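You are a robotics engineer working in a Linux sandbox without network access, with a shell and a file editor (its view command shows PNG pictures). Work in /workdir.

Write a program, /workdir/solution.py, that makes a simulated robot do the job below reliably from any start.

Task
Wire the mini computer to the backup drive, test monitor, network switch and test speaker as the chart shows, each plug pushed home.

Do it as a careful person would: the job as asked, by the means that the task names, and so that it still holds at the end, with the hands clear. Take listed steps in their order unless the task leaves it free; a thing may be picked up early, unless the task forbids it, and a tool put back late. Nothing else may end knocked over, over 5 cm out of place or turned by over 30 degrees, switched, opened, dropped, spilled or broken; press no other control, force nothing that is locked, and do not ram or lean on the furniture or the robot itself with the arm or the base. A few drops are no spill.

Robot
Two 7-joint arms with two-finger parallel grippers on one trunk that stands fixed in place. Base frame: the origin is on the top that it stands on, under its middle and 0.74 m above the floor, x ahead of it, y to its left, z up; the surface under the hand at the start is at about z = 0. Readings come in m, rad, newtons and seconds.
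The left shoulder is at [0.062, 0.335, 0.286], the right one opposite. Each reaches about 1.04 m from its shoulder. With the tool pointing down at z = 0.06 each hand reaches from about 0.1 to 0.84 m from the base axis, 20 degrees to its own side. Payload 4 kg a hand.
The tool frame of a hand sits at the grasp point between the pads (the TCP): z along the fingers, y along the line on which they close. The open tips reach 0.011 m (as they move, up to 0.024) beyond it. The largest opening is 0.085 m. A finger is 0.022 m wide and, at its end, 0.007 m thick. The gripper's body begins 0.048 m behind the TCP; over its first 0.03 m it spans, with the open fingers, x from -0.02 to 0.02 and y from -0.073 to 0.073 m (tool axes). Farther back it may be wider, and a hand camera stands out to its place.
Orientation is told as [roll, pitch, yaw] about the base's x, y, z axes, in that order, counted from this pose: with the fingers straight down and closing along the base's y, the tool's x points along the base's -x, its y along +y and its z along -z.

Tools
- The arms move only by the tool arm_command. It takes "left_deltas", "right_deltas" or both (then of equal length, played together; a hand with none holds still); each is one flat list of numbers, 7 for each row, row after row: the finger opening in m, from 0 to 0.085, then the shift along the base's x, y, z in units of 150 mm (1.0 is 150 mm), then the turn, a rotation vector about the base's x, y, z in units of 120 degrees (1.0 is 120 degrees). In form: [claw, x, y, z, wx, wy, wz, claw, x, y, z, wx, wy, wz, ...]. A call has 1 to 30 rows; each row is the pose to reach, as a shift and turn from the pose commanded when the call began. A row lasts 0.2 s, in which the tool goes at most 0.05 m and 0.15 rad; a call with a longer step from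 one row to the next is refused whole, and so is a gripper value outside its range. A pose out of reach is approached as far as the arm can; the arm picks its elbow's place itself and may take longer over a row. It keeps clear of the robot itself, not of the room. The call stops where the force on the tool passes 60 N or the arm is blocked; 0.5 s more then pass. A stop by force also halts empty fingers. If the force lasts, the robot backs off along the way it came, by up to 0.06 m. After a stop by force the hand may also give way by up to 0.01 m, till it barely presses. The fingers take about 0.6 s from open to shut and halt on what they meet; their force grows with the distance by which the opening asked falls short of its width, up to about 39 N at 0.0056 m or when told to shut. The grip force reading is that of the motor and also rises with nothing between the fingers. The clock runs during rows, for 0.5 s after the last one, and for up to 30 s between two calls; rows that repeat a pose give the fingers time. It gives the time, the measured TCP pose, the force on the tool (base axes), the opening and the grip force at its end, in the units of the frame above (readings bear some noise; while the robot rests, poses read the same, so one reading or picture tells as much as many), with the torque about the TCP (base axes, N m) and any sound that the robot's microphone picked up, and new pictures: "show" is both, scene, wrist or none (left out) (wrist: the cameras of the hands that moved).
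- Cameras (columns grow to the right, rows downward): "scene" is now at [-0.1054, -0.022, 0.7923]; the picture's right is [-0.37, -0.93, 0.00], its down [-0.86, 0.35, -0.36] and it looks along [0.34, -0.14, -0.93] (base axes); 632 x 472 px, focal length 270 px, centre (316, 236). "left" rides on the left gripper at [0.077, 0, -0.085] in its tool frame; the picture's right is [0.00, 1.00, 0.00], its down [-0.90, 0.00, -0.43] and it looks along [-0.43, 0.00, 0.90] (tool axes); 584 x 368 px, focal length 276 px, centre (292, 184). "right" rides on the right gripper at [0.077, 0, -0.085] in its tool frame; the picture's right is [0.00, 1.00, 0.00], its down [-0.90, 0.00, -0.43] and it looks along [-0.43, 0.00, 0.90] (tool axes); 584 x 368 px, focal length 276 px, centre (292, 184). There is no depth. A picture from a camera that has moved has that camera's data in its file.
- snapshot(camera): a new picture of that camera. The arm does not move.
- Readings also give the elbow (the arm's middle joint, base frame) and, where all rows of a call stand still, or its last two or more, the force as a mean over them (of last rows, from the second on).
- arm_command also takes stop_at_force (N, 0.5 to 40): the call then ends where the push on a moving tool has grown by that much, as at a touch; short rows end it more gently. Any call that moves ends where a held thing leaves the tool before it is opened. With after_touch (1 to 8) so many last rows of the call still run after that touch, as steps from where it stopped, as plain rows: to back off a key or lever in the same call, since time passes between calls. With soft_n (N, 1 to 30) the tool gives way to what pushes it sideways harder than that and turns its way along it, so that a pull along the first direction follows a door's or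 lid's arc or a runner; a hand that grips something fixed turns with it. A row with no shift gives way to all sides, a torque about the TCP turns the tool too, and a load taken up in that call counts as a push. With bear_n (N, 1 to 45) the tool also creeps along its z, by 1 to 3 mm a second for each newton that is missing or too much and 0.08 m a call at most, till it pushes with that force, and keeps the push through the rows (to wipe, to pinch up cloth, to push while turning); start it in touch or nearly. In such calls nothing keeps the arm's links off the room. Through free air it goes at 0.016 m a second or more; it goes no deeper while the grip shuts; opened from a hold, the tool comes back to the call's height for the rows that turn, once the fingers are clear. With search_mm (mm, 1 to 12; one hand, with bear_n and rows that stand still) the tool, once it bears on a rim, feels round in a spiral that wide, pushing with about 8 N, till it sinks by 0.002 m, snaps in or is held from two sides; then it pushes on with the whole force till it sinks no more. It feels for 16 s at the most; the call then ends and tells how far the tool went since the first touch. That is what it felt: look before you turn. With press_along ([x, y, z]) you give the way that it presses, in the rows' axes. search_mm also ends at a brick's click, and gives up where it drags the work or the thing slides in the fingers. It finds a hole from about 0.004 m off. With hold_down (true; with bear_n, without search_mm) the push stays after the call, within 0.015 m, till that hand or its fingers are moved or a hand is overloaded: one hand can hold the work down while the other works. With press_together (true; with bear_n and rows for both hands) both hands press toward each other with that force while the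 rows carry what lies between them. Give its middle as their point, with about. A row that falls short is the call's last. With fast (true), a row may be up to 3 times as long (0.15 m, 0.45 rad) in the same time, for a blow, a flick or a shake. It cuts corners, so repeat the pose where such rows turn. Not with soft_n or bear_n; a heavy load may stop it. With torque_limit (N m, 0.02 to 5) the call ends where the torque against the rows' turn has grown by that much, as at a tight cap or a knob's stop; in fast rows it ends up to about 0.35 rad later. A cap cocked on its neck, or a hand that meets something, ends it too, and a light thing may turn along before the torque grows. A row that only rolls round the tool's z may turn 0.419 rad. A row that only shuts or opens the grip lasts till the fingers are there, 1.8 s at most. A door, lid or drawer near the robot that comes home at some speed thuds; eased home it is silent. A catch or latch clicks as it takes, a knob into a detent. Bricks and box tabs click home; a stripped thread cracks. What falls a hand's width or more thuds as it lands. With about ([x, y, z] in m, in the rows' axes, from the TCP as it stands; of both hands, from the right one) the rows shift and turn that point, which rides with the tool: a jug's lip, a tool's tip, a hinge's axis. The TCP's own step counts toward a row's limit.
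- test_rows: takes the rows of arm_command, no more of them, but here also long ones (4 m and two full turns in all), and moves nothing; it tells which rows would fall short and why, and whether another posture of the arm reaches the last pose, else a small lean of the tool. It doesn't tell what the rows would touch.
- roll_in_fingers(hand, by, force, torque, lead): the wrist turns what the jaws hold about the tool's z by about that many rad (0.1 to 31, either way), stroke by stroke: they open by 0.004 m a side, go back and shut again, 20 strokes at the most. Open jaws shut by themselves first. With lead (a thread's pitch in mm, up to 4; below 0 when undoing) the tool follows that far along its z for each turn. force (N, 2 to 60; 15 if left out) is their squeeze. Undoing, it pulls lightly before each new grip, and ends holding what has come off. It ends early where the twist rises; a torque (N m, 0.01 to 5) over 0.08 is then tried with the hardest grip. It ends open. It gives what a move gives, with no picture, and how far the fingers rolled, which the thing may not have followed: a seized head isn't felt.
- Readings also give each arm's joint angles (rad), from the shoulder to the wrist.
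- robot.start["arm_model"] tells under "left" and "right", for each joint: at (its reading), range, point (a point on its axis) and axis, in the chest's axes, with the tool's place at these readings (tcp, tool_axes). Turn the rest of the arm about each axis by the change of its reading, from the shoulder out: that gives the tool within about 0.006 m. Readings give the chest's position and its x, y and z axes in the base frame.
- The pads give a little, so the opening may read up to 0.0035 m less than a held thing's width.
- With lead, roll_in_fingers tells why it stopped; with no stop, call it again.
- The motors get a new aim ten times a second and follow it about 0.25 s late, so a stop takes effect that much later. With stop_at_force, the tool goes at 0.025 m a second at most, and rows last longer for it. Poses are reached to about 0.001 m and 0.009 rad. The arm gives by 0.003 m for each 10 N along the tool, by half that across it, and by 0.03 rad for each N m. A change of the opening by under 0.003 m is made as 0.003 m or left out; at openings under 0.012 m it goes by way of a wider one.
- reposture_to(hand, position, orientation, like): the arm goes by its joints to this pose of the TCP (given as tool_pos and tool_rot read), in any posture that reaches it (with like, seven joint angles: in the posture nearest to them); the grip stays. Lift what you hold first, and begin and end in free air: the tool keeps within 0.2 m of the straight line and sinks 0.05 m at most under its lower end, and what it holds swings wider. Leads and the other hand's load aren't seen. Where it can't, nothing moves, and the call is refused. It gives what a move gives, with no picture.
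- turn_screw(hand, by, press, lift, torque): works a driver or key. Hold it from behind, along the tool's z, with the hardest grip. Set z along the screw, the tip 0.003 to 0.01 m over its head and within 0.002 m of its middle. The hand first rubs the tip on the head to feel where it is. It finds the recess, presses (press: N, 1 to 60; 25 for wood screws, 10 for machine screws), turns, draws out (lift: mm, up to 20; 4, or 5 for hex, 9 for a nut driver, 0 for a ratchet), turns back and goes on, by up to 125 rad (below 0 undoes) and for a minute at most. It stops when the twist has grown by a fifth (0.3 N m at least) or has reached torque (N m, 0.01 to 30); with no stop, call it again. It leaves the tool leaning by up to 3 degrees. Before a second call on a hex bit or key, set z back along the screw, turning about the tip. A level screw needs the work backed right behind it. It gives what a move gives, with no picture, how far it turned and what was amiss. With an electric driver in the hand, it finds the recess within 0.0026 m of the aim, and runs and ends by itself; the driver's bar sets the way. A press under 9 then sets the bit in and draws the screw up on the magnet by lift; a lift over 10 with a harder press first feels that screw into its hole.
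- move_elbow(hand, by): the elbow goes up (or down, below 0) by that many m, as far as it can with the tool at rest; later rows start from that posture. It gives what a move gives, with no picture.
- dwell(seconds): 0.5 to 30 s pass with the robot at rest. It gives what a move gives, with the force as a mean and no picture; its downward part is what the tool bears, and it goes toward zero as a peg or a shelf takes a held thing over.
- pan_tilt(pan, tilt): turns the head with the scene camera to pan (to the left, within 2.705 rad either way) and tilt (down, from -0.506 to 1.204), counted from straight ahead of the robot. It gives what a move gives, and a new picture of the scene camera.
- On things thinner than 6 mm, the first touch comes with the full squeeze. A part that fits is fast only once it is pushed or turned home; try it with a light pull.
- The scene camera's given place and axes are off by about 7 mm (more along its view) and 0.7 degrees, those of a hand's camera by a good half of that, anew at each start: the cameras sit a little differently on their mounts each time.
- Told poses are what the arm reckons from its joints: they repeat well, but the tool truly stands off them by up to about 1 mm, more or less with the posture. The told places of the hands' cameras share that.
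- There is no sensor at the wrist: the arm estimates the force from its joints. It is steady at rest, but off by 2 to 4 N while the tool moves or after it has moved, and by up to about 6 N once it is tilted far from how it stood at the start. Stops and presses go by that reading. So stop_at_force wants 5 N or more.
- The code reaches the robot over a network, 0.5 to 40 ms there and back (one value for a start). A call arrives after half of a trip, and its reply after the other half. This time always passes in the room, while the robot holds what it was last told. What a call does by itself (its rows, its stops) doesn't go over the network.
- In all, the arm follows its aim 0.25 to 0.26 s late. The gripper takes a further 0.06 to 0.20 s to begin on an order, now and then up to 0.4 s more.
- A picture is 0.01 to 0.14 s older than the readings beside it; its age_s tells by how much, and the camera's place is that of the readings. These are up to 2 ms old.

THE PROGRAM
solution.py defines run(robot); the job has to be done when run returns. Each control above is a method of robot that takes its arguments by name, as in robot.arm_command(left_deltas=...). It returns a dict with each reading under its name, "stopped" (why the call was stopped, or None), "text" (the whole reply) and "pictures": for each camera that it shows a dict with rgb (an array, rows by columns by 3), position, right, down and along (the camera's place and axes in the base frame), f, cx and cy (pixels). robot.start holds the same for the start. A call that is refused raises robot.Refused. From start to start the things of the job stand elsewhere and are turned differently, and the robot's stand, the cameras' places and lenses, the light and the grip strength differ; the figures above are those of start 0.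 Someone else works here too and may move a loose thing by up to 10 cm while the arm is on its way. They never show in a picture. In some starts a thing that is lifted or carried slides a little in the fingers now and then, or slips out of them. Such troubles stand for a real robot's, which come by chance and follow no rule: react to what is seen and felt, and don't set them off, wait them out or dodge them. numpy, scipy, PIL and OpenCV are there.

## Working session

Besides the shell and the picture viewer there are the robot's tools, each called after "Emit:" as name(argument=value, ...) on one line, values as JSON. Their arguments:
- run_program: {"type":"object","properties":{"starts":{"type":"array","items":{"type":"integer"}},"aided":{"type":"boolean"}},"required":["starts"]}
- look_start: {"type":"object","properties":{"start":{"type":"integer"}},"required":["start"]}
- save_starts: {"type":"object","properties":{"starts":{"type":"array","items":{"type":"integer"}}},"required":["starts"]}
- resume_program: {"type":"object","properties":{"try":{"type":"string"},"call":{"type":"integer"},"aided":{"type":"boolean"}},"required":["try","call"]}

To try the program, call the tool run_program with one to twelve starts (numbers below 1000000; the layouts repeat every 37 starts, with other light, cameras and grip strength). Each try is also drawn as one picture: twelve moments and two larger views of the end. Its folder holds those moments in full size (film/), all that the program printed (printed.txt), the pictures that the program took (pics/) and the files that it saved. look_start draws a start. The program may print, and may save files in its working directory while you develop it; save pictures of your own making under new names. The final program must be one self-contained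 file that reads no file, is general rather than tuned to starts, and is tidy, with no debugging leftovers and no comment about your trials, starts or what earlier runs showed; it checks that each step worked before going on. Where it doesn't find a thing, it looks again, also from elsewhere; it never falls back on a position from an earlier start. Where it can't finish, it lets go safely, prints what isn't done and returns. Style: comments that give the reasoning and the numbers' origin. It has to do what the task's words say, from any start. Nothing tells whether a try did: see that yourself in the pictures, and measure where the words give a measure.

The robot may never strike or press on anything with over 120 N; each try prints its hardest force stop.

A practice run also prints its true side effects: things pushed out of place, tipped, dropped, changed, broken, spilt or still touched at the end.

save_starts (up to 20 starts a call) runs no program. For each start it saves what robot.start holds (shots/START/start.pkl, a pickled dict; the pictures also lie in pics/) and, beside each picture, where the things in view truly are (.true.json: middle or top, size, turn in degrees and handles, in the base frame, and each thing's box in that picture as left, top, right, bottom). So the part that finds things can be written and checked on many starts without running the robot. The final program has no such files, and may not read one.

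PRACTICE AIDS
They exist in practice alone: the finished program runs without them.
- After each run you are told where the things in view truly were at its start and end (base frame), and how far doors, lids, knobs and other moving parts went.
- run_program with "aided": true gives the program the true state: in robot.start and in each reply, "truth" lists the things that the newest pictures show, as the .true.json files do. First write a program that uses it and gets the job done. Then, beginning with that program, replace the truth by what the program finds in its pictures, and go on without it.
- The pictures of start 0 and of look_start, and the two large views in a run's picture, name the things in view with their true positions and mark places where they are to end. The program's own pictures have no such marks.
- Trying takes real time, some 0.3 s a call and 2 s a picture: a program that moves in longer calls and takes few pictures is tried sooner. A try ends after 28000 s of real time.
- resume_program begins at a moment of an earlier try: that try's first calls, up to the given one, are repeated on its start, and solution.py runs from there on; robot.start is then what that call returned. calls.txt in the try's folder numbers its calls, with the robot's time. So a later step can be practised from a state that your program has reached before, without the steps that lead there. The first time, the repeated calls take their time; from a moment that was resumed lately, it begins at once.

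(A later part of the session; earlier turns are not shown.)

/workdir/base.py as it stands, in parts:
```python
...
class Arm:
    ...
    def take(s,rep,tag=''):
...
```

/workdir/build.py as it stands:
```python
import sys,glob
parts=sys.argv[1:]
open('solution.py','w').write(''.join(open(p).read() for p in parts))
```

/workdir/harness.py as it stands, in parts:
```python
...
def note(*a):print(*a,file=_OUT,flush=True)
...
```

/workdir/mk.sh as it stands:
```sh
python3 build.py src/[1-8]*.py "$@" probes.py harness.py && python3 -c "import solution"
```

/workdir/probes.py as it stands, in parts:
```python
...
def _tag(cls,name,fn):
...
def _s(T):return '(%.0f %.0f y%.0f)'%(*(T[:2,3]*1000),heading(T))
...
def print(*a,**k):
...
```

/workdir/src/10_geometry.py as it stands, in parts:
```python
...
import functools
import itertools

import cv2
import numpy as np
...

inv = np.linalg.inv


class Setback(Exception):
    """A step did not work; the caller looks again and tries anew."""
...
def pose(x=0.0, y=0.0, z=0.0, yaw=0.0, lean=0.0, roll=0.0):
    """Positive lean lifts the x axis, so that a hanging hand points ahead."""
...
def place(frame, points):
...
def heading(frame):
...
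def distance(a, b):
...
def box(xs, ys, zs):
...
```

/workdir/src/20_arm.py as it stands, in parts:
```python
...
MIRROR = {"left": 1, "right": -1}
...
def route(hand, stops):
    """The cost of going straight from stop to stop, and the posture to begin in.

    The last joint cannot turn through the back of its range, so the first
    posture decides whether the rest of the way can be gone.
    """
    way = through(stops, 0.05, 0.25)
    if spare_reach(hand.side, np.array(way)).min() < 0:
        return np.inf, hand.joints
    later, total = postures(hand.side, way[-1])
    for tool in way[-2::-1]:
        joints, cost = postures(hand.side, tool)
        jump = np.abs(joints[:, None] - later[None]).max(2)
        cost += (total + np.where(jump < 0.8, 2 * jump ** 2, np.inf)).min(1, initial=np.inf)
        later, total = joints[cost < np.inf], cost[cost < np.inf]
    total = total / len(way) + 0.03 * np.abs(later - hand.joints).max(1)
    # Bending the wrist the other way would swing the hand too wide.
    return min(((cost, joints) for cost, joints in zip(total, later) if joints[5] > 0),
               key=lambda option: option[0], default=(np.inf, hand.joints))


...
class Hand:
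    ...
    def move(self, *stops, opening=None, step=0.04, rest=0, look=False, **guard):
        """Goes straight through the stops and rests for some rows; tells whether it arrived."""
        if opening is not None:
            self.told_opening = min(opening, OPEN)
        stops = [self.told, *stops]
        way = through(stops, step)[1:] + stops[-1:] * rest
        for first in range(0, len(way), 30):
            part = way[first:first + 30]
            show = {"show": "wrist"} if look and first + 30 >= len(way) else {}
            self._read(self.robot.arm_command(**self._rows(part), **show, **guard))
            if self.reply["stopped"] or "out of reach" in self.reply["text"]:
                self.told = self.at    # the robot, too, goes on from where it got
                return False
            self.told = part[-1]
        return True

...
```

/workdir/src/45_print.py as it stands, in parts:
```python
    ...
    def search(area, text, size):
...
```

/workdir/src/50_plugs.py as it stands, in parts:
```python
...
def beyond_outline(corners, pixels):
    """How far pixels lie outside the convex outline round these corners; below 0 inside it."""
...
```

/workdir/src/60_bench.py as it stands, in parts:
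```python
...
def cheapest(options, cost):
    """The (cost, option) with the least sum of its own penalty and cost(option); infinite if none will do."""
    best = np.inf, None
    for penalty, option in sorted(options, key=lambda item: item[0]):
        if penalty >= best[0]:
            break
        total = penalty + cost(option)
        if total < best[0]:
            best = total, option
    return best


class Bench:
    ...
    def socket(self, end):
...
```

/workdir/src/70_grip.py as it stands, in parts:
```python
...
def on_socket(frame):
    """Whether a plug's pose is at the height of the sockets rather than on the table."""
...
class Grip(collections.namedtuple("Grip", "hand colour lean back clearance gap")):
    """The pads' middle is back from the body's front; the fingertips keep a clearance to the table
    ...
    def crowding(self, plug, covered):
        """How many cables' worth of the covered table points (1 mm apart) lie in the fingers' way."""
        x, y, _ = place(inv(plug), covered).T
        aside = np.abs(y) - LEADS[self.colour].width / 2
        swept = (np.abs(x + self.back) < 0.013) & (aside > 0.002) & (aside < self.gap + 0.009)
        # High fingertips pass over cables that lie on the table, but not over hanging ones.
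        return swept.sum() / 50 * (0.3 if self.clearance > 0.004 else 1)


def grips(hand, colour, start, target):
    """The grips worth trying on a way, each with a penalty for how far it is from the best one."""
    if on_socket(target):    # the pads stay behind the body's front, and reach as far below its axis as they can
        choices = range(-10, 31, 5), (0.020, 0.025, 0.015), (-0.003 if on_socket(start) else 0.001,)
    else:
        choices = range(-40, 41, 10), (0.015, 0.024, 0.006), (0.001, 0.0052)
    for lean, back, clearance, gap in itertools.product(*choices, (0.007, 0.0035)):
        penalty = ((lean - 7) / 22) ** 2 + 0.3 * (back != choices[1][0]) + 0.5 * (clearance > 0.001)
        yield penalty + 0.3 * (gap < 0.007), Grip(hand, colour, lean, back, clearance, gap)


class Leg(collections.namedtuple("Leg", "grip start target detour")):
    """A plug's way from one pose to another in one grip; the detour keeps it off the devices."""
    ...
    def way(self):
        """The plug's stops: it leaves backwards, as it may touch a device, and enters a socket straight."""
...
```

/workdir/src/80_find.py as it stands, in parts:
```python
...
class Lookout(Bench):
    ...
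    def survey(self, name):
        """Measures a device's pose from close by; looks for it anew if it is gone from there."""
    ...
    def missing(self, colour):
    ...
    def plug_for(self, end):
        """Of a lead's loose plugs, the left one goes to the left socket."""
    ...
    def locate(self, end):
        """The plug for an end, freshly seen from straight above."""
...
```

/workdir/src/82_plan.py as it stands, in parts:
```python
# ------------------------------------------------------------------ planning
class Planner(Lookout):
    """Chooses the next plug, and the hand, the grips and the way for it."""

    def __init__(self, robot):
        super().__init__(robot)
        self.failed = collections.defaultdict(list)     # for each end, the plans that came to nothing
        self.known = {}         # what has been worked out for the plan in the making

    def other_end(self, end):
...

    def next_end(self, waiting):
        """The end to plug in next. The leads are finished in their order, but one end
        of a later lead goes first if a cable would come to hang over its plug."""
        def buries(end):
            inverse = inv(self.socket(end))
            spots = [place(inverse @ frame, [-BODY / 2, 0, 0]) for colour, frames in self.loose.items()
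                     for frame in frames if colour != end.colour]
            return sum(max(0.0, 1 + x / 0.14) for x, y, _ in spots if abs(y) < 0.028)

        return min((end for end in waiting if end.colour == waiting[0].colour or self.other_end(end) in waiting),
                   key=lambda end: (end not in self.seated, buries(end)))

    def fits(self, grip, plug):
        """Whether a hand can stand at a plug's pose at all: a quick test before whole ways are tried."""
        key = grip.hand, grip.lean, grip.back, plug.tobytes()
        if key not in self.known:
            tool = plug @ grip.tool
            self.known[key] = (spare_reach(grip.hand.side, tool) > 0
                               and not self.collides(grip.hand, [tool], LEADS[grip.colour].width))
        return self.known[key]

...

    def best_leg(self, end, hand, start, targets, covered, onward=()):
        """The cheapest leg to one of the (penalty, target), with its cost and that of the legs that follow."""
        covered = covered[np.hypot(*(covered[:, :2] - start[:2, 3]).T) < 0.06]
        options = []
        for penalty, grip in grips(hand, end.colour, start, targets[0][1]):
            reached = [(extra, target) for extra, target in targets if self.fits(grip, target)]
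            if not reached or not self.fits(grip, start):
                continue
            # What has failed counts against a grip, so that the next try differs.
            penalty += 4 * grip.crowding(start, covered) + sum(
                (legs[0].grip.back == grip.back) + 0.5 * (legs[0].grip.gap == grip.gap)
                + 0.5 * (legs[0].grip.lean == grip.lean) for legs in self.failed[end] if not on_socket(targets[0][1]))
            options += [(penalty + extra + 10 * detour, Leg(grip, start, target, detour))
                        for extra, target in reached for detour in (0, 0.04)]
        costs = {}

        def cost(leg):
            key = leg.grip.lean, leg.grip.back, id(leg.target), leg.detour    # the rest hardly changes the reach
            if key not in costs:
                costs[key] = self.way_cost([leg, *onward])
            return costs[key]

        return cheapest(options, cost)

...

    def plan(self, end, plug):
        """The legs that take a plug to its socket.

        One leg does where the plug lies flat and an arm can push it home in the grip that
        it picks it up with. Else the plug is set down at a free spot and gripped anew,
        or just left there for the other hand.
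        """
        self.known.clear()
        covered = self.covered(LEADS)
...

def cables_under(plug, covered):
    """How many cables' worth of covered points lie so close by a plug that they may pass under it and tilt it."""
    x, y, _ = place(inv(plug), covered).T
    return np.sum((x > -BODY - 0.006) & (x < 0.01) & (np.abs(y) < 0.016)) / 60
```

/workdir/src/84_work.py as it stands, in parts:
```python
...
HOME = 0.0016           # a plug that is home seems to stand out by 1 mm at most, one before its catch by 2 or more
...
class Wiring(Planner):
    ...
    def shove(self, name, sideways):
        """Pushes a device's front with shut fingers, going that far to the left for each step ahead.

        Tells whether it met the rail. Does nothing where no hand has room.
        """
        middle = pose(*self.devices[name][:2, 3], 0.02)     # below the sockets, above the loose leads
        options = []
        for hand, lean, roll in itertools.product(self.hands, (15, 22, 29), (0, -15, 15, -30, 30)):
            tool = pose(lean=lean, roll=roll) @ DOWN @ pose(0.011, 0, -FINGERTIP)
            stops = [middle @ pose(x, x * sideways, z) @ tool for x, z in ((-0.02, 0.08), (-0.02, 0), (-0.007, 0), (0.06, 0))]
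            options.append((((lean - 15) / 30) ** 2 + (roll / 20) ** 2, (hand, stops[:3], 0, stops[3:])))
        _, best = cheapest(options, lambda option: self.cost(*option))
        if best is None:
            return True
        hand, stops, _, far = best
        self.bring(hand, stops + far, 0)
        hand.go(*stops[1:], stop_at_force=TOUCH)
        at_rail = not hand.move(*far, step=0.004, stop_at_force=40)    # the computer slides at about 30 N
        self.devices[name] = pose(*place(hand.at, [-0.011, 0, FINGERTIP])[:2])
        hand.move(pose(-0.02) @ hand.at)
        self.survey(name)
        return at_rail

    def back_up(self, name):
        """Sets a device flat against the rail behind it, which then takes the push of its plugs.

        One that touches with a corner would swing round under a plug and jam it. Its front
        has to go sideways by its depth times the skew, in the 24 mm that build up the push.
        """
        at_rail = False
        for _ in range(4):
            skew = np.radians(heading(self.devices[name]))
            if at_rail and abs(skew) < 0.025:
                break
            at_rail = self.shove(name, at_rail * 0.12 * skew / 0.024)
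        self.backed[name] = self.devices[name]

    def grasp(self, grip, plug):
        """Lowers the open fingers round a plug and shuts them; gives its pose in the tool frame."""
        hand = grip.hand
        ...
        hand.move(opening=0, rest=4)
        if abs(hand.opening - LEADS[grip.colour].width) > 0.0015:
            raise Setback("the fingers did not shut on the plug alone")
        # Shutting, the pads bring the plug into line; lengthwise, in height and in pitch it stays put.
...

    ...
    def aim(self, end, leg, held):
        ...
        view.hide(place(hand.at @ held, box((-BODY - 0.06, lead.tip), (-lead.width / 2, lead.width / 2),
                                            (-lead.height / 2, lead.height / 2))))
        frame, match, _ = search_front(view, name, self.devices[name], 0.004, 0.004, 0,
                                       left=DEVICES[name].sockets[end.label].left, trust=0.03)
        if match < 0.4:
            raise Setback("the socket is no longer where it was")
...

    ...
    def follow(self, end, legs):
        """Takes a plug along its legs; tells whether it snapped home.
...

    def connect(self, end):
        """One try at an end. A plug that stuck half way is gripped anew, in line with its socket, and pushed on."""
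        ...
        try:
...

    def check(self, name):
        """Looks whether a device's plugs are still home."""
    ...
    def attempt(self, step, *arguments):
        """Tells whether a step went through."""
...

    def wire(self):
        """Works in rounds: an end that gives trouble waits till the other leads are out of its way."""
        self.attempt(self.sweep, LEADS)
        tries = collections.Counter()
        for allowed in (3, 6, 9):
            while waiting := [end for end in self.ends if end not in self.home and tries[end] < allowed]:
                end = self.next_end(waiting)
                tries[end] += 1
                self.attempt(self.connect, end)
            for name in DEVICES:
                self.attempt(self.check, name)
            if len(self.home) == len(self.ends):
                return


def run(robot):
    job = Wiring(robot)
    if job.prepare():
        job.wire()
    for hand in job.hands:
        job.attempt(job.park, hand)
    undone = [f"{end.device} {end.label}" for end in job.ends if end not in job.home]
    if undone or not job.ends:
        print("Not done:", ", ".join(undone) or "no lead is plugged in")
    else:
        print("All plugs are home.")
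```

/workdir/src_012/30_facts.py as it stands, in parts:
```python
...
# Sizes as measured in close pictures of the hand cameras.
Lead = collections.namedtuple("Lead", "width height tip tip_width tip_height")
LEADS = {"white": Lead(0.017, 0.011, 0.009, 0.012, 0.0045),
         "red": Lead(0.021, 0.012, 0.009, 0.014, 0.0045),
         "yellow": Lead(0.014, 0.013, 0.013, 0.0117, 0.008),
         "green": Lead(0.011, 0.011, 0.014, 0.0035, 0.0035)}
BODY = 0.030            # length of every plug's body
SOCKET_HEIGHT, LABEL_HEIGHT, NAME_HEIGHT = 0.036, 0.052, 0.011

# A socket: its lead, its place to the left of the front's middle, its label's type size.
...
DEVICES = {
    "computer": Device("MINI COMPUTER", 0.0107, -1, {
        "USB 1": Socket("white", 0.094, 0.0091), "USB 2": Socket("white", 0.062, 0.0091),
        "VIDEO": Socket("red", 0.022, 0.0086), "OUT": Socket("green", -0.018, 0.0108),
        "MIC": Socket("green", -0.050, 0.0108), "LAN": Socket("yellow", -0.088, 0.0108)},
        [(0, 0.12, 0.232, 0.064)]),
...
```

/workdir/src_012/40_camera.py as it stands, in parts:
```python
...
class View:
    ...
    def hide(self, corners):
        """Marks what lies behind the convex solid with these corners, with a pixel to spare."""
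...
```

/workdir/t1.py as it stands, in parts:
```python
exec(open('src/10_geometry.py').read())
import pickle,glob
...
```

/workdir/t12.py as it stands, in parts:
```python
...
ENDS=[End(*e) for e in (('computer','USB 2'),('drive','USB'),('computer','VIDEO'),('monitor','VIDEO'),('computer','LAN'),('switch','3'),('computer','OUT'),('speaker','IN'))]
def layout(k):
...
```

View /workdir/v/a.png

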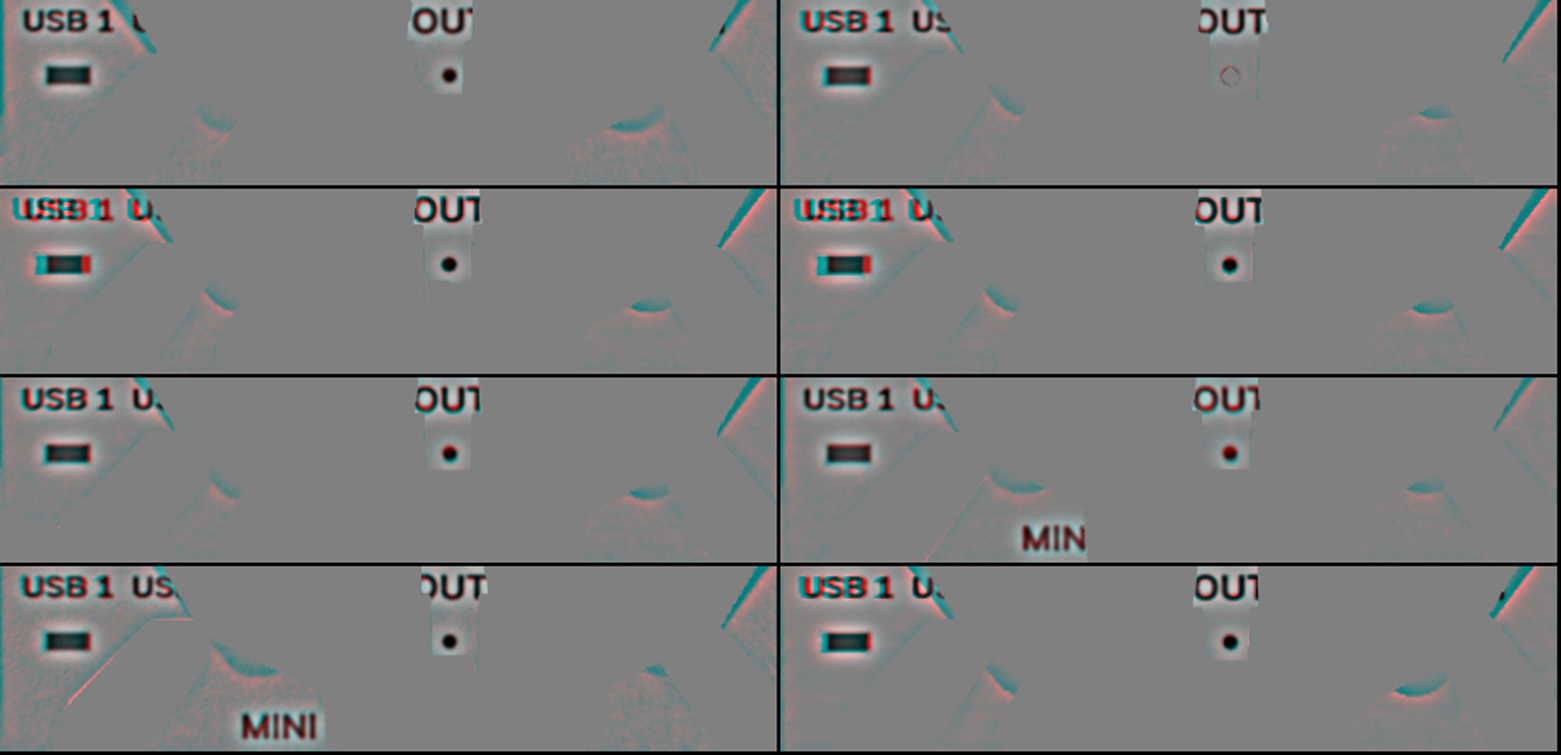

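```bash
cd /workdir && cp -r src src_016 && python3 - <<'E'
def sub(p,old,new):
    s=open(p).read();assert s.count(old)==1,(p,old,s.count(old));open(p,'w').write(s.replace(old,new))
sub('src/30_facts.py','''Lead = collections.namedtuple("Lead", "width height tip tip_width tip_height")
LEADS = {"white": Lead(0.017, 0.011, 0.009, 0.012, 0.0045),
         "red": Lead(0.021, 0.012, 0.009, 0.014, 0.0045),
         "yellow": Lead(0.014, 0.013, 0.013, 0.0117, 0.008),
         "green": Lead(0.011, 0.011, 0.014, 0.0035, 0.0035)}
''','''# A lead is stiff and keeps the shape of a U, whose bottom lies a depth behind the bodies' fronts.
Lead = collections.namedtuple("Lead", "width height tip tip_width tip_height depth")
LEADS = {"white": Lead(0.017, 0.011, 0.009, 0.012, 0.0045, 0.1),
         "red": Lead(0.021, 0.012, 0.009, 0.014, 0.0045, 0.14),
         "yellow": Lead(0.014, 0.013, 0.013, 0.0117, 0.008, 0.1),
         "green": Lead(0.011, 0.011, 0.014, 0.0035, 0.0035, 0.14)}
''')
sub('src/70_grip.py','''        aside = np.abs(y) - LEADS[self.colour].width / 2
        swept = (np.abs(x + self.back) < 0.013) & (aside > 0.002) & (aside < self.gap + 0.009)
''','''        swept = (np.abs(x + self.back) < 0.013) & (np.abs(y) < self.opening / 2 + 0.009)
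''')
sub('src/70_grip.py','''def grips(hand, colour, start, target):
    """The grips worth trying on a way, each with a penalty for how far it is from the best one."""
''','''def grips(hand, colour, start, target, by_cable):
    """The grips worth trying on a way, each with a penalty for how far it is from the best one.

    A plug that is only to be moved may also be taken by the cable behind it.
    """
''')
sub('src/70_grip.py','''        yield penalty + 0.3 * (gap < 0.007), Grip(hand, colour, lean, back, clearance, gap)
''','''        yield penalty + 0.3 * (gap < 0.007), Grip(hand, colour, lean, back, clearance, gap)
    for lean in choices[0] if by_cable else ():
        yield ((lean - 7) / 22) ** 2 + 2.5, Grip(hand, colour, lean, BODY + 0.028, 0.001, 0.005)
''')
p='src/82_plan.py';s=open(p).read()
a=s.index('    def next_end(');b=s.index('    def fits(')
s=s[:a]+'''    def where(self, end):
        """The pose of an end's plug; its socket stands in for one that has been lost from sight."""
        if end in self.seated or len(self.loose[end.colour]) < self.missing(end.colour):
            return self.socket(end)
        return self.plug_for(end)

    def overhang(self, end, plug, victim):
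        """How much, from 0 to 1, an end's lead would be in the way to another plug, with its own plug there."""
        back, far = pose(-LEADS[end.colour].depth), self.where(self.other_end(end))
        corners = np.array([plug, plug @ back, far @ back, far])[:, :2, 3]
        cable = np.concatenate([np.linspace(a, b, 30) for a, b in itertools.pairwise(corners)])
        points = place(victim, box((0.005, -BODY / 2, -BODY - 0.005), [0], [0]))[:, :2]
        gaps = spatial.distance.cdist(points, cable).min(1)
        if on_socket(plug):     # a hanging loop also traps what lies within it
            gaps[beyond_outline(corners, points) < 0] /= 2
        return np.interp(gaps.min(), [0.018, 0.036], [1, 0])     # the open fingers reach 0.027 to each side

    def in_way(self, end):
        """The ends whose loose plugs would come under this end's cable, or whose cable lies on its plug."""
        if end in self.seated:
            return []
        plug = self.where(end)
        others = {other: self.where(other) for other in self.ends
                  if other.colour != end.colour and other not in self.seated}
        return sorted((other for other, frame in others.items()
                       if self.overhang(end, self.socket(end), frame) > 0.4 or self.overhang(other, frame, plug) > 0.9),
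                      key=lambda other: distance(others[other], plug))

    def next_end(self, waiting):
        """The leads are finished in their order. But while something is in the way of the
        next end, later leads go into the computer, which clears the crowded table before it."""
        early = [end for end in waiting if end.device == "computer" and self.other_end(end) in waiting]
        return next((end for end in waiting[:1] + early if not self.in_way(end)), waiting[0])

    def around(self, colour, plug):
        """The covered table points round a loose plug, without those of the plug itself and its root."""
        own = self.covered([colour])
        aside = np.abs(place(inv(plug), own)[:, 1]) > LEADS[colour].width / 2 + 0.002
        points = np.r_[own[aside], self.covered(set(LEADS) - {colour})]
        return points[np.linalg.norm(points - plug[:3, 3], axis=1) < 0.09]

'''+s[b:]
open(p,'w').write(s)
sub(p,'''    def best_leg(self, end, hand, start, targets, covered, onward=()):''','''    def best_leg(self, end, hand, start, targets, covered=np.empty((0, 3)), onward=(), by_cable=False):''')
sub(p,'''        covered = covered[np.hypot(*(covered[:, :2] - start[:2, 3]).T) < 0.06]
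        options = []
        for penalty, grip in grips(hand, end.colour, start, targets[0][1]):
            reached = [(extra, target) for extra, target in targets if self.fits(grip, target)]
            if not reached or not self.fits(grip, start):
                continue
''','''        options = []
        for penalty, grip in grips(hand, end.colour, start, targets[0][1], by_cable):
            if not self.fits(grip, start):
                continue
''')
sub(p,'''                        for extra, target in reached for detour in (0, 0.04)]''','''                        for extra, target in targets for detour in (0, 0.04) if self.fits(grip, target)]''')
s=open(p).read()
a=s.index('    def plan(');b=s.index('def cables_under')
s=s[:a]+'''    def shift(self, end, plug, coming=None):
        """The cost and the leg that leave a plug clear of the other leads, and of where the coming end's will hang."""
        others = [other for other in self.ends if other.colour != end.colour]
        cables = [(other, self.socket(other) if other == coming else self.where(other)) for other in others]
        victims = [self.where(other) for other in others if other not in self.seated]
        spots = sorted(((penalty + sum((8 if other == coming else 0.5) * self.overhang(other, frame, spot)
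                                       for other, frame in cables)
                         + 4 * sum(self.overhang(end, spot, victim) for victim in victims), spot)
                        for penalty, spot in self.spots(end, plug) if distance(spot, plug) > 0.02),
                       key=first)[:12]
        covered = self.around(end.colour, plug)
        return min((self.best_leg(end, hand, plug, spots, covered, by_cable=True) for hand in self.hands if spots),
                   key=first, default=(np.inf, None))

    def staged(self, end, plug, spot, sockets, covered):
        """The (cost, legs) that set a plug down at a spot and grip it anew, or leave it there for the other hand."""
        for hand, other in itertools.permutations(self.hands):
            onward_cost, onward = self.best_leg(end, hand, spot, sockets)
            if onward is None:
                continue
            cost, leg = self.best_leg(end, hand, plug, [(0, spot)], covered, [onward])
            # Once let go, a plug springs back from a turn, and some way from a shift too.
            sprung = pose(y=-0.03 * MIRROR[hand.side]) @ spot
            if leg is not None:
                yield 1 + cost + onward_cost / 2, [leg, onward]
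            elif abs(heading(inv(plug) @ spot)) < 25 and self.best_leg(end, hand, sprung, sockets)[1]:
                cost, leg = self.best_leg(end, other, plug, [(0, spot)], covered)
                yield 3 + cost + onward_cost, [leg]

    def plan(self, end, plug):
        """The legs that take a plug to its socket, or at least to a better place.

        One leg does where the plug lies flat and an arm can push it home in the grip that it picks it up with.
        """
        self.known.clear()
        # The audio plug is round, so the hand may lean sideways about it.
        rolls = (0, -15, 15, -30, 30, 40) if end.colour == "green" else (0,)
        sockets = [((roll / 20) ** 2, self.socket(end) @ pose(roll=roll)) for roll in rolls]
        if on_socket(plug):
            ways = [self.best_leg(end, hand, socket @ inv(self.socket(end)) @ plug, [(penalty, socket)])
                    for hand in self.hands for penalty, socket in sockets]
            return only_way([(cost, [leg]) for cost, leg in ways])
        covered = self.around(end.colour, plug)
        doubt = 2 * len(self.failed[end]) + 3 * cables_under(plug, self.covered(set(LEADS) - {end.colour}))
        ways = [self.best_leg(end, hand, plug, sockets, covered) for hand in self.hands]
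        plans = [(cost + doubt, [leg]) for cost, leg in ways]
        for penalty, spot in sorted(self.spots(end, plug), key=first)[:200]:
            if penalty + 2 > min(map(first, plans)) or len(plans) > 14:
                break
            plans += [(penalty + cost, legs) for cost, legs in self.staged(end, plug, spot, sockets, covered)]
        if min(map(first, plans)) > 9:      # cables hang over its body, or the fingers have no room there
            cost, leg = self.shift(end, plug)
            plans.append((cost + 5, [leg]))
        return only_way(plans)


def only_way(plans):
    """The legs of the cheapest of these (cost, legs)."""
    cost, legs = min(plans, key=first)
    if cost == np.inf:
        raise Setback("no arm can take the plug there")
    return legs


'''+s[b:]
s=s.replace('only_way','best_of')
open(p,'w').write(s)
sub('src/10_geometry.py','inv = np.linalg.inv\n','inv = np.linalg.inv\nfirst = operator.itemgetter(0)\n')
sub('src/10_geometry.py','import itertools\n','import itertools\nimport operator\n')
sub('src/20_arm.py','''        for first in range(0, len(way), 30):
            part = way[first:first + 30]
            show = {"show": "wrist"} if look and first + 30 >= len(way) else {}''','''        for done in range(0, len(way), 30):
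            part = way[done:done + 30]
            show = {"show": "wrist"} if look and done + 30 >= len(way) else {}''')
sub('src/20_arm.py','''               key=lambda option: option[0], default=(np.inf, hand.joints))''','''               key=first, default=(np.inf, hand.joints))''')
sub('src/60_bench.py','sorted(options, key=lambda item: item[0])','sorted(options, key=first)')
p='src/84_work.py'
sub(p,'''        if abs(hand.opening - LEADS[grip.colour].width) > 0.0015:
            raise''','''        if abs(hand.opening - (LEADS[grip.colour].width if grip.back < BODY else CABLE)) > 0.0015:
            raise''')
sub('src/30_facts.py','''BODY = 0.030            # length of every plug's body
''','''BODY = 0.030            # length of every plug's body
CABLE = 0.004           # thickness of every cable
''')
sub(p,'''                                            (-lead.height / 2, lead.height / 2))))
''','''                                            (-lead.height / 2, lead.height / 2))))
        for side in (1, -1):    # far to the side, the camera's small errors shift the print by millimetres
            view.hide(place(self.socket(end), box([0], (side * 0.045, side * 0.25), (-0.04, 0.04))))
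''')
s=open(p).read()
a=s.index('    def connect(');b=s.index('    def check(')
s=s[:a]+'''    def take(self, end, plug, legs):
        """Follows a plan, lets go and notes where the plug now is; tells whether it snapped home."""
        hand, colour = legs[0].grip.hand, end.colour
        try:
            snapped = self.follow(end, legs)
        except Setback:
            self.failed[end].append(legs)
            raise
        finally:
            if hand.told_opening == 0:
                hand.move(hand.at, rest=2)      # opened under load, the hand would spring against the device
                hand.move(opening=max(LEADS[colour].width, hand.opening) + 0.008, rest=3)
        self.loose[colour] = [frame for frame in self.loose[colour] if frame is not plug]
        if on_socket(legs[-1].target):
            self.seated.add(end)
        else:
            self.loose[colour].append(legs[-1].target)
        return snapped

    def make_room(self, end, coming):
        """Moves an end's plug out of the way of the coming one."""
        plug = self.locate(end)
        self.known.clear()
        cost, leg = self.shift(end, plug, coming)
        self.take(end, plug, best_of([(cost, [leg])]))

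    def connect(self, end):
        """One try at an end. A plug that stuck half way is gripped anew, in line with its socket, and pushed on."""
        gap = self.gap(self.survey(end.device), end)
        if gap < np.inf:
            self.seated.add(end)
            plug = self.socket(end) @ pose(-gap)
        else:
            self.seated.discard(end)
            self.attempt(self.back_up, end.device)
            plug = self.locate(end)
        if self.take(end, plug, self.plan(end, plug)) or gap < HOME:    # or it looked home and bore a firm push
            self.home.add(end)

'''+s[b:]
a=s.index('    def wire(');b=s.index('def run(')
s=s[:a]+'''    def wire(self):
        """Works in rounds: an end that gives trouble waits till the other leads are out of its way."""
        self.attempt(self.survey, "computer")
        self.attempt(self.back_up, "computer")
        self.attempt(self.sweep, LEADS)
        tries, shifts = collections.Counter(), collections.Counter()
        for allowed in (3, 6, 9):
            while waiting := [end for end in self.ends if end not in self.home and tries[end] < allowed]:
                if sum(end.device == "computer" and end not in self.seated for end in self.ends) > 1:
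                    for left in (-0.12, 0.12):      # moving one plug drags others about
                        self.attempt(self.scan, pose(-0.1, left) @ pose(*self.devices["computer"][:2, 3]))
                end = self.next_end(waiting)
                if obstacles := [other for other in self.in_way(end) if shifts[other] < 3]:
                    shifts[obstacles[0]] += 1
                    self.attempt(self.make_room, obstacles[0], end)
                else:
                    tries[end] += 1
                    self.attempt(self.connect, end)
            for name in DEVICES:
                self.attempt(self.check, name)
            if len(self.home) == len(self.ends):
                return


'''+s[b:]
open(p,'w').write(s)
sub(p,'''        at_rail = False
        for _ in range(4):''','''        if any(end.device == name for end in self.seated) or (
                name in self.backed and distance(self.backed[name], self.devices[name]) < 0.002):
            return
        at_rail = False
        for _ in range(4):''')
E
cat t12.py
```

```text
from off import *
import json,time,sys
ENDS=[End(*e) for e in (('computer','USB 2'),('drive','USB'),('computer','VIDEO'),('monitor','VIDEO'),('computer','LAN'),('switch','3'),('computer','OUT'),('speaker','IN'))]
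def layout(k):
    class R:start=pickle.load(open(f'shots/{k}/start.pkl','rb'))
    T={}
    for f in glob.glob(f'shots/{k}/pics/*.true.json'):
        for t in json.load(open(f))['things']:
            if 'yaw' in t:T[t['name'],tuple(t['centre'])]=t
    rep={'truth':list(T.values())};b=Planner(R)
    D={d:tdev(rep,d) for d in DEVICES if tdev(rep,d) is not None}
    N={'monitor':.335,'speaker':-.355,'switch':-.212,'drive':.182,'computer':0}
    x=max(f[0,3] for f in D.values());y0=np.median([f[1,3]-N[d] for d,f in D.items()])
    for d,y in N.items():D.setdefault(d,pose(x,y0+y))
    b.devices={d:pose(x,f[1,3],yaw=heading(f)*.3) for d,f in D.items()};b.ends=ENDS
    b.loose={c:tplugs(rep,c) for c in LEADS}
    return b
if __name__=='__main__':
  for k in map(int,sys.argv[1:]) if sys.argv[1:] else range(20):
    b=layout(k);s=f'{k:2d}';t0=time.time()
    for e in ENDS:
        if len(b.loose[e.colour])<b.missing(e.colour):s+=' | --';continue
        p=b.plug_for(e)
        try:
            legs=b.plan(e,p)
            s+=' | %s'%legs[0].grip.hand.side[0]+'>'.join('%d/%.0f%s'%(l.grip.lean,l.grip.back*1000,'D' if l.detour else '') for l in legs)
            r=Rotation.from_matrix(legs[-1].target[:3,:3]).as_euler('ZXY',degrees=True)[1]
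            if abs(r)>1:s+='R%.0f'%r
            if len(legs)>1 or not on_socket(legs[0].target):s+='@'+ps(inv(pose(*p[:3,3]))@legs[0].target).replace(' l-0.0 r0.0','').replace('.0','')
        except Setback as x:s+=' | NONE(%.0f %.0f y%.0f)'%(*(p[:2,3]*1000),heading(p))
        b.seated.add(e);b.home.add(e);b.loose[e.colour]=[f for f in b.loose[e.colour] if f is not p]
    print(s,' %.0fs'%(time.time()-t0),flush=True)
```

```bash
cd /workdir && cat > t20.py <<'E'
from t12 import *
def one(k):
    b=layout(k);s=f'{k:2d}';t0=time.process_time();shifts=collections.Counter();c=b.devices['computer']
    N=dict(zip(ENDS,'W W2 R R2 Y Y2 G G2'.split()))
    for col,e in (('red',ENDS[3]),('green',ENDS[7])):
        if len(b.loose[col])==1:b.loose[col].append(b.loose[col][0]@pose(0,.313 if col=='red' else -.336))
    rel=lambda p:'(%.0f %.0f y%.0f)'%(p[0,3]*1000,(p[1,3]-c[1,3])*1000,heading(p))
    while w:=[e for e in ENDS if e not in b.home]:
        e=b.next_end(w);ob=[o for o in b.in_way(e) if shifts[o]<3]
        if ob:
            o=ob[0];shifts[o]+=1;p=b.where(o);b.known.clear();cost,leg=b.shift(o,p,e)
            s+=' [%s for %s %s>%s %.1f]'%(N[o],N[e],rel(p),rel(leg.target),cost)
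            b.loose[o.colour]=[f for f in b.loose[o.colour] if f is not p]+[leg.target];continue
        p=b.where(e);s+=' '+N[e]
        if len(sys.argv)>1:
            try:
                legs=b.plan(e,p);s+=':'+legs[0].grip.hand.side[0]+str(len(legs))+('' if on_socket(legs[-1].target) else '!')
            except Setback:s+=':NONE'
        b.seated.add(e);b.home.add(e);b.loose[e.colour]=[pose(.6*(.399-p[0,3])*(LEADS[e.colour].depth<.12))@f for f in b.loose[e.colour] if f is not p]
    return s+' %.0fs'%(time.process_time()-t0)
if __name__=='__main__':
    import multiprocessing as mp
    for s in mp.Pool(4).map(one,range(20)):print(s)
E
nproc; time python3 t20.py plan
```

```text
2
 0 Y:l1 G:l1 [R for W (324 40 y7)>(350 22 y0) 1.0] W:l1 W2:NONE R:l1 R2:l1 Y2:l1 G2:r2 19s
 1 W:l1 W2:l1 Y:l1 [G for R (249 8 y14)>(250 -78 y0) 1.3] R:l1 R2:l1 Y2:l1 G:l1 G2:l1 5s
 2 W:r1 W2:r1 R:l1 R2:r1 Y:l1 Y2:l1 G:l1 G2:l2 3s
 3 Y:l1 G:l1 [R for W (339 62 y2)>(350 22 y0) 0.6] W:r1 W2:NONE R:l1 R2:l1 Y2:l1 G2:r1! 19s
 4 Y:l1 G:l1 [R for W (358 88 y0)>(250 22 y0) 1.4] W:l1 W2:l1 R:l1 R2:r1 Y2:l1 G2:r2 7s
 5 Y:l1 G:l1 [R for W (364 50 y3)>(350 22 y0) 0.5] W:r1 W2:NONE R:l1 R2:r1 Y2:l1 G2:r2 15s
 6 W:l1 W2:l1 R:l1 R2:r2 Y:l1 Y2:l1 G:l1 G2:r1! 9s
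 7 W:l1 W2:l1 R:l1 R2:r1 Y:l1 Y2:l1 G:l1 G2:l1 3s
 8 W:l1 W2:r1 R:l1 R2:r1 Y:l1 Y2:l1 G:l1 G2:l2 4s
 9 Y:l1 G:l1 [R for W (280 38 y-2)>(325 22 y0) 0.7] W:l1 W2:l1 R:l1 R2:r1 Y2:r1! G2:r2 14s
10 W:l1 W2:r1 R:l1 R2:r1 Y:l1 Y2:l1 G:l1 G2:r1! 14s
11 W:l1 W2:l1 R:l1 R2:r1 Y:l1 Y2:r1 G:l1 G2:r2 3s
12 W:l1 W2:l1 Y:l1 [G for R (255 -5 y10)>(325 -38 y0) 0.9] R:l1 R2:r1 Y2:l1 G:l1 G2:r2 9s
13 W:l1 W2:l1 Y:l1 G:l1 R:l1 R2:l1 Y2:l1 G2:r1! 14s
14 [R for W (324 32 y1)>(350 122 y0) 1.1] W:l1 Y:l1 G:r1 [R for W2 (350 122 y0)>(350 22 y0) 0.9] W2:l1 R:r1 R2:r1 Y2:l1 G2:l2 9s
15 Y:l1 G:l1 [R for W (304 63 y24)>(300 22 y0) 0.6] W:l1 W2:NONE R:l1 R2:r2 Y2:l1 G2:r1! 18s
16 W:r1 W2:l1 R:r1 R2:l1 Y:l1 Y2:l1 G:l1 G2:r1! 12s
17 W:l1 W2:l1 Y:l1 [G for R (334 -58 y2)>(300 -18 y0) 0.8] R:l1 R2:r1 Y2:l1 G:l1 G2:r2 6s
18 W:l1 W2:l1 R:l1 R2:l1 Y:l1 Y2:l1 G:l1 G2:r1! 15s
19 [G for W (259 51 y6)>(250 122 y0) 1.5] W:l1 W2:l1 [G for R (250 122 y0)>(350 -58 y0) 1.5] R:l1 R2:l1 Y:l1 Y2:l1 G:l1 G2:l2 5s
real	1m47.319s
user	3m23.006s
sys	0m0.300s
```

```bash
cd /workdir && python3 - <<'E'
def sub(p,old,new):
    s=open(p).read();assert s.count(old)==1,(p,old,s.count(old));open(p,'w').write(s.replace(old,new))
p='src/82_plan.py';s=open(p).read()
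a=s.index('    def overhang(');b=s.index('    def next_end(')
s=s[:a]+'''    def lead_with(self, end, plug):
        """An end's lead as it would lie with its plug there."""
        return Loop(end.colour, plug, self.where(self.other_end(end)))

    def in_way(self, end):
        """The ends whose loose plugs would come under this end's cable, or whose cable lies across its plug."""
        if end in self.seated:
            return []
        plug, loop = self.where(end), self.lead_with(end, self.socket(end))
        others = [other for other in self.ends if other.colour != end.colour and other not in self.seated]
        return sorted((other for other in others if loop.hinders(self.where(other)) > 0.4
                       or cables_by(plug, self.covered([other.colour]), 0.003) > 0.25),
                      key=lambda other: distance(self.where(other), plug))

'''+s[b:]
a=s.index('    def shift(');b=s.index('    def staged(')
s=s[:a]+'''    def shift(self, end, plug):
        """The cost and the leg that leave a plug clear of the other leads, now and as they are plugged in."""
        others = [other for other in self.ends if other.colour != end.colour]
        loops = [self.lead_with(other, self.socket(other)) for other in others if other.device == "computer"]
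        loops += [Loop(other.colour, self.socket(other), self.socket(self.other_end(other)))
                  for other in others if other.device == "computer"]
        victims = [self.where(other) for other in others if other not in self.seated]
        spots = []
        for penalty, spot in self.spots(end, plug):
            own = self.lead_with(end, spot)
            trouble = sum(loop.hinders(spot) for loop in loops) + sum(map(own.hinders, victims))
            spots.append((penalty + 4 * trouble + 4 * (distance(spot, plug) < 0.02), spot))
        spots, covered = sorted(spots, key=first)[:12], self.around(end.colour, plug)
        return min((self.best_leg(end, hand, plug, spots, covered, by_cable=True) for hand in self.hands if spots),
                   key=first, default=(np.inf, None))

'''+s[b:]
a=s.index('def cables_under(')
s=s[:a].rstrip()+'\n\n\n'
s=s.replace('''class Planner(Lookout):''','''class Loop:
    """The U that a lead makes between two poses of its plugs, seen from above."""

    def __init__(self, colour, near, far):
        back = pose(-LEADS[colour].depth)
        self.corners = np.array([near, near @ back, far @ back, far])[:, :2, 3]
        self.cable = np.concatenate([np.linspace(a, b, 30) for a, b in itertools.pairwise(self.corners)])
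        self.hangs = on_socket(near)

    def hinders(self, plug):
        """How much it is in the way to another plug, from 0 to 1."""
        points = place(plug, box((0.005, -BODY / 2, -BODY - 0.005), [0], [0]))[:, :2]
        gaps = spatial.distance.cdist(points, self.cable).min(1)
        if self.hangs:      # then it also traps what lies within it
            gaps[beyond_outline(self.corners, points) < 0] /= 2
        return np.interp(gaps.min(), [0.018, 0.036], [1, 0])     # the open fingers reach 0.027 to each side


def cables_by(plug, covered, reach=0.016):
    """How many cables' worth of covered points lie this close to a plug's axis: they may pass under it and tilt it."""
    x, y, _ = place(inv(plug), covered).T
    return np.sum((x > -BODY - 0.006) & (x < 0.01) & (np.abs(y) < reach)) / 60


class Planner(Lookout):''').replace('cables_under','cables_by')
open(p,'w').write(s)
sub('src/84_work.py','''    def make_room(self, end, coming):
        """Moves an end's plug out of the way of the coming one."""''','''    def make_room(self, end):
        """Moves an end's plug out of the way of the other leads."""''')
sub('src/84_work.py','self.shift(end, plug, coming)','self.shift(end, plug)')
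sub('src/84_work.py','self.make_room, obstacles[0], end)','self.make_room, obstacles[0])')
sub('t20.py','b.shift(o,p,e)','b.shift(o,p)')
sub('t20.py','pose(.6*(.399-p[0,3])*','pose(min(.6*(.399-p[0,3]),.36-f[0,3])*')
E
cat >> probes.py <<'E'
_tag(Planner,'shift',lambda s,r,n,end,plug:note('MOVE',tuple(end),'%.1f'%r[0],*([r[1].grip.hand.side,tuple(r[1].grip)[2:],_s(plug),_s(r[1].target)] if r[1] else [])))
E
time python3 t20.py
```

```text
 0 Y G [R for W (324 40 y7)>(350 22 y0) 1.0] W W2 R R2 Y2 G2 1s
 1 W W2 Y [G for R (249 8 y14)>(275 -18 y0) 0.9] R R2 Y2 G G2 1s
 2 W W2 R R2 Y Y2 G G2 0s
 3 Y G [R for W (339 62 y2)>(350 22 y0) 0.6] W W2 R R2 Y2 G2 1s
 4 Y G [R for W (358 88 y0)>(250 22 y0) 1.4] W W2 R R2 Y2 G2 1s
 5 Y G [R for W (364 50 y3)>(350 22 y0) 0.5] W W2 R R2 Y2 G2 1s
 6 W W2 R R2 Y Y2 G G2 0s
 7 W W2 R R2 Y Y2 G G2 0s
 8 W W2 R R2 Y Y2 G G2 0s
 9 Y G [R for W (280 38 y-2)>(325 22 y0) 0.7] W W2 R R2 Y2 G2 1s
10 W W2 R R2 Y Y2 G G2 0s
11 W W2 R R2 Y Y2 G G2 0s
12 W W2 Y G R R2 Y2 G2 0s
13 W W2 Y G R R2 Y2 G2 0s
14 Y [R for W (324 32 y1)>(250 102 y0) 1.4] W W2 G R R2 Y2 G2 1s
15 Y G [R for W (304 63 y24)>(300 22 y0) 0.6] W W2 R R2 Y2 G2 1s
16 W W2 R R2 Y Y2 G G2 0s
17 W W2 R R2 Y Y2 G G2 0s
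18 W W2 R R2 Y Y2 G G2 0s
19 Y [G for W (259 51 y6)>(225 -18 y0) 1.3] W W2 R R2 Y2 G G2 1s
real	0m7.728s
user	0m13.772s
sys	0m0.499s
```

```bash
cd /workdir && sh mk.sh && cat > sm.sh <<'E'
# one line per start: order, peaks, setbacks
for d in runs/$1_start*; do python3 - $d <<'P'
import sys,re
N={"('computer', 'USB 2')":'W',"('drive', 'USB')":'W2',"('computer', 'VIDEO')":'R',"('monitor', 'VIDEO')":'R2',"('computer', 'LAN')":'Y',"('switch', '3')":'Y2',"('computer', 'OUT')":'G',"('speaker', 'IN')":'G2'}
s=sys.argv[1].split('start')[1]+':';n=''
for l in open(sys.argv[1]+'/out.txt'):
    if l[0]=='#':
        n=l.split()[0]
        if 'passed its limit' in l:s+=' !60N'+n
        if 'thud' in l:s+=' !thud'+n
        if 'REFUSED' in l:s+=' !refused'+n
    e=[v for k,v in N.items() if k in l]
    if l.startswith('PLAN'):s+=' '+e[0]+('l' if ' left ' in l else 'r')+('+' if l.count("', 0")>1 else '')+('' if '36.0 |' in l else '>')
    if l.startswith('MOVE'):s+=' [%s %s]'%(e[0],' '.join(re.findall(r'\([-\d]+ [-\d]+ y[-\d]+\)',l))+n)
    if l.startswith('PRESS'):s+='/'+('' if 'SNAP' in l else 'no')+re.search(r'peak (-?\d+)',l)[1]
    if l.startswith('SETBACK'):s+=' {'+l[8:-1][:40]+n+'}'
    if l.startswith('Traceback'):s+=' CRASH'
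    if l.startswith('cpu'):s+=' '+l.strip()
print(s)
P
done
E
```

```text
(no output)
```

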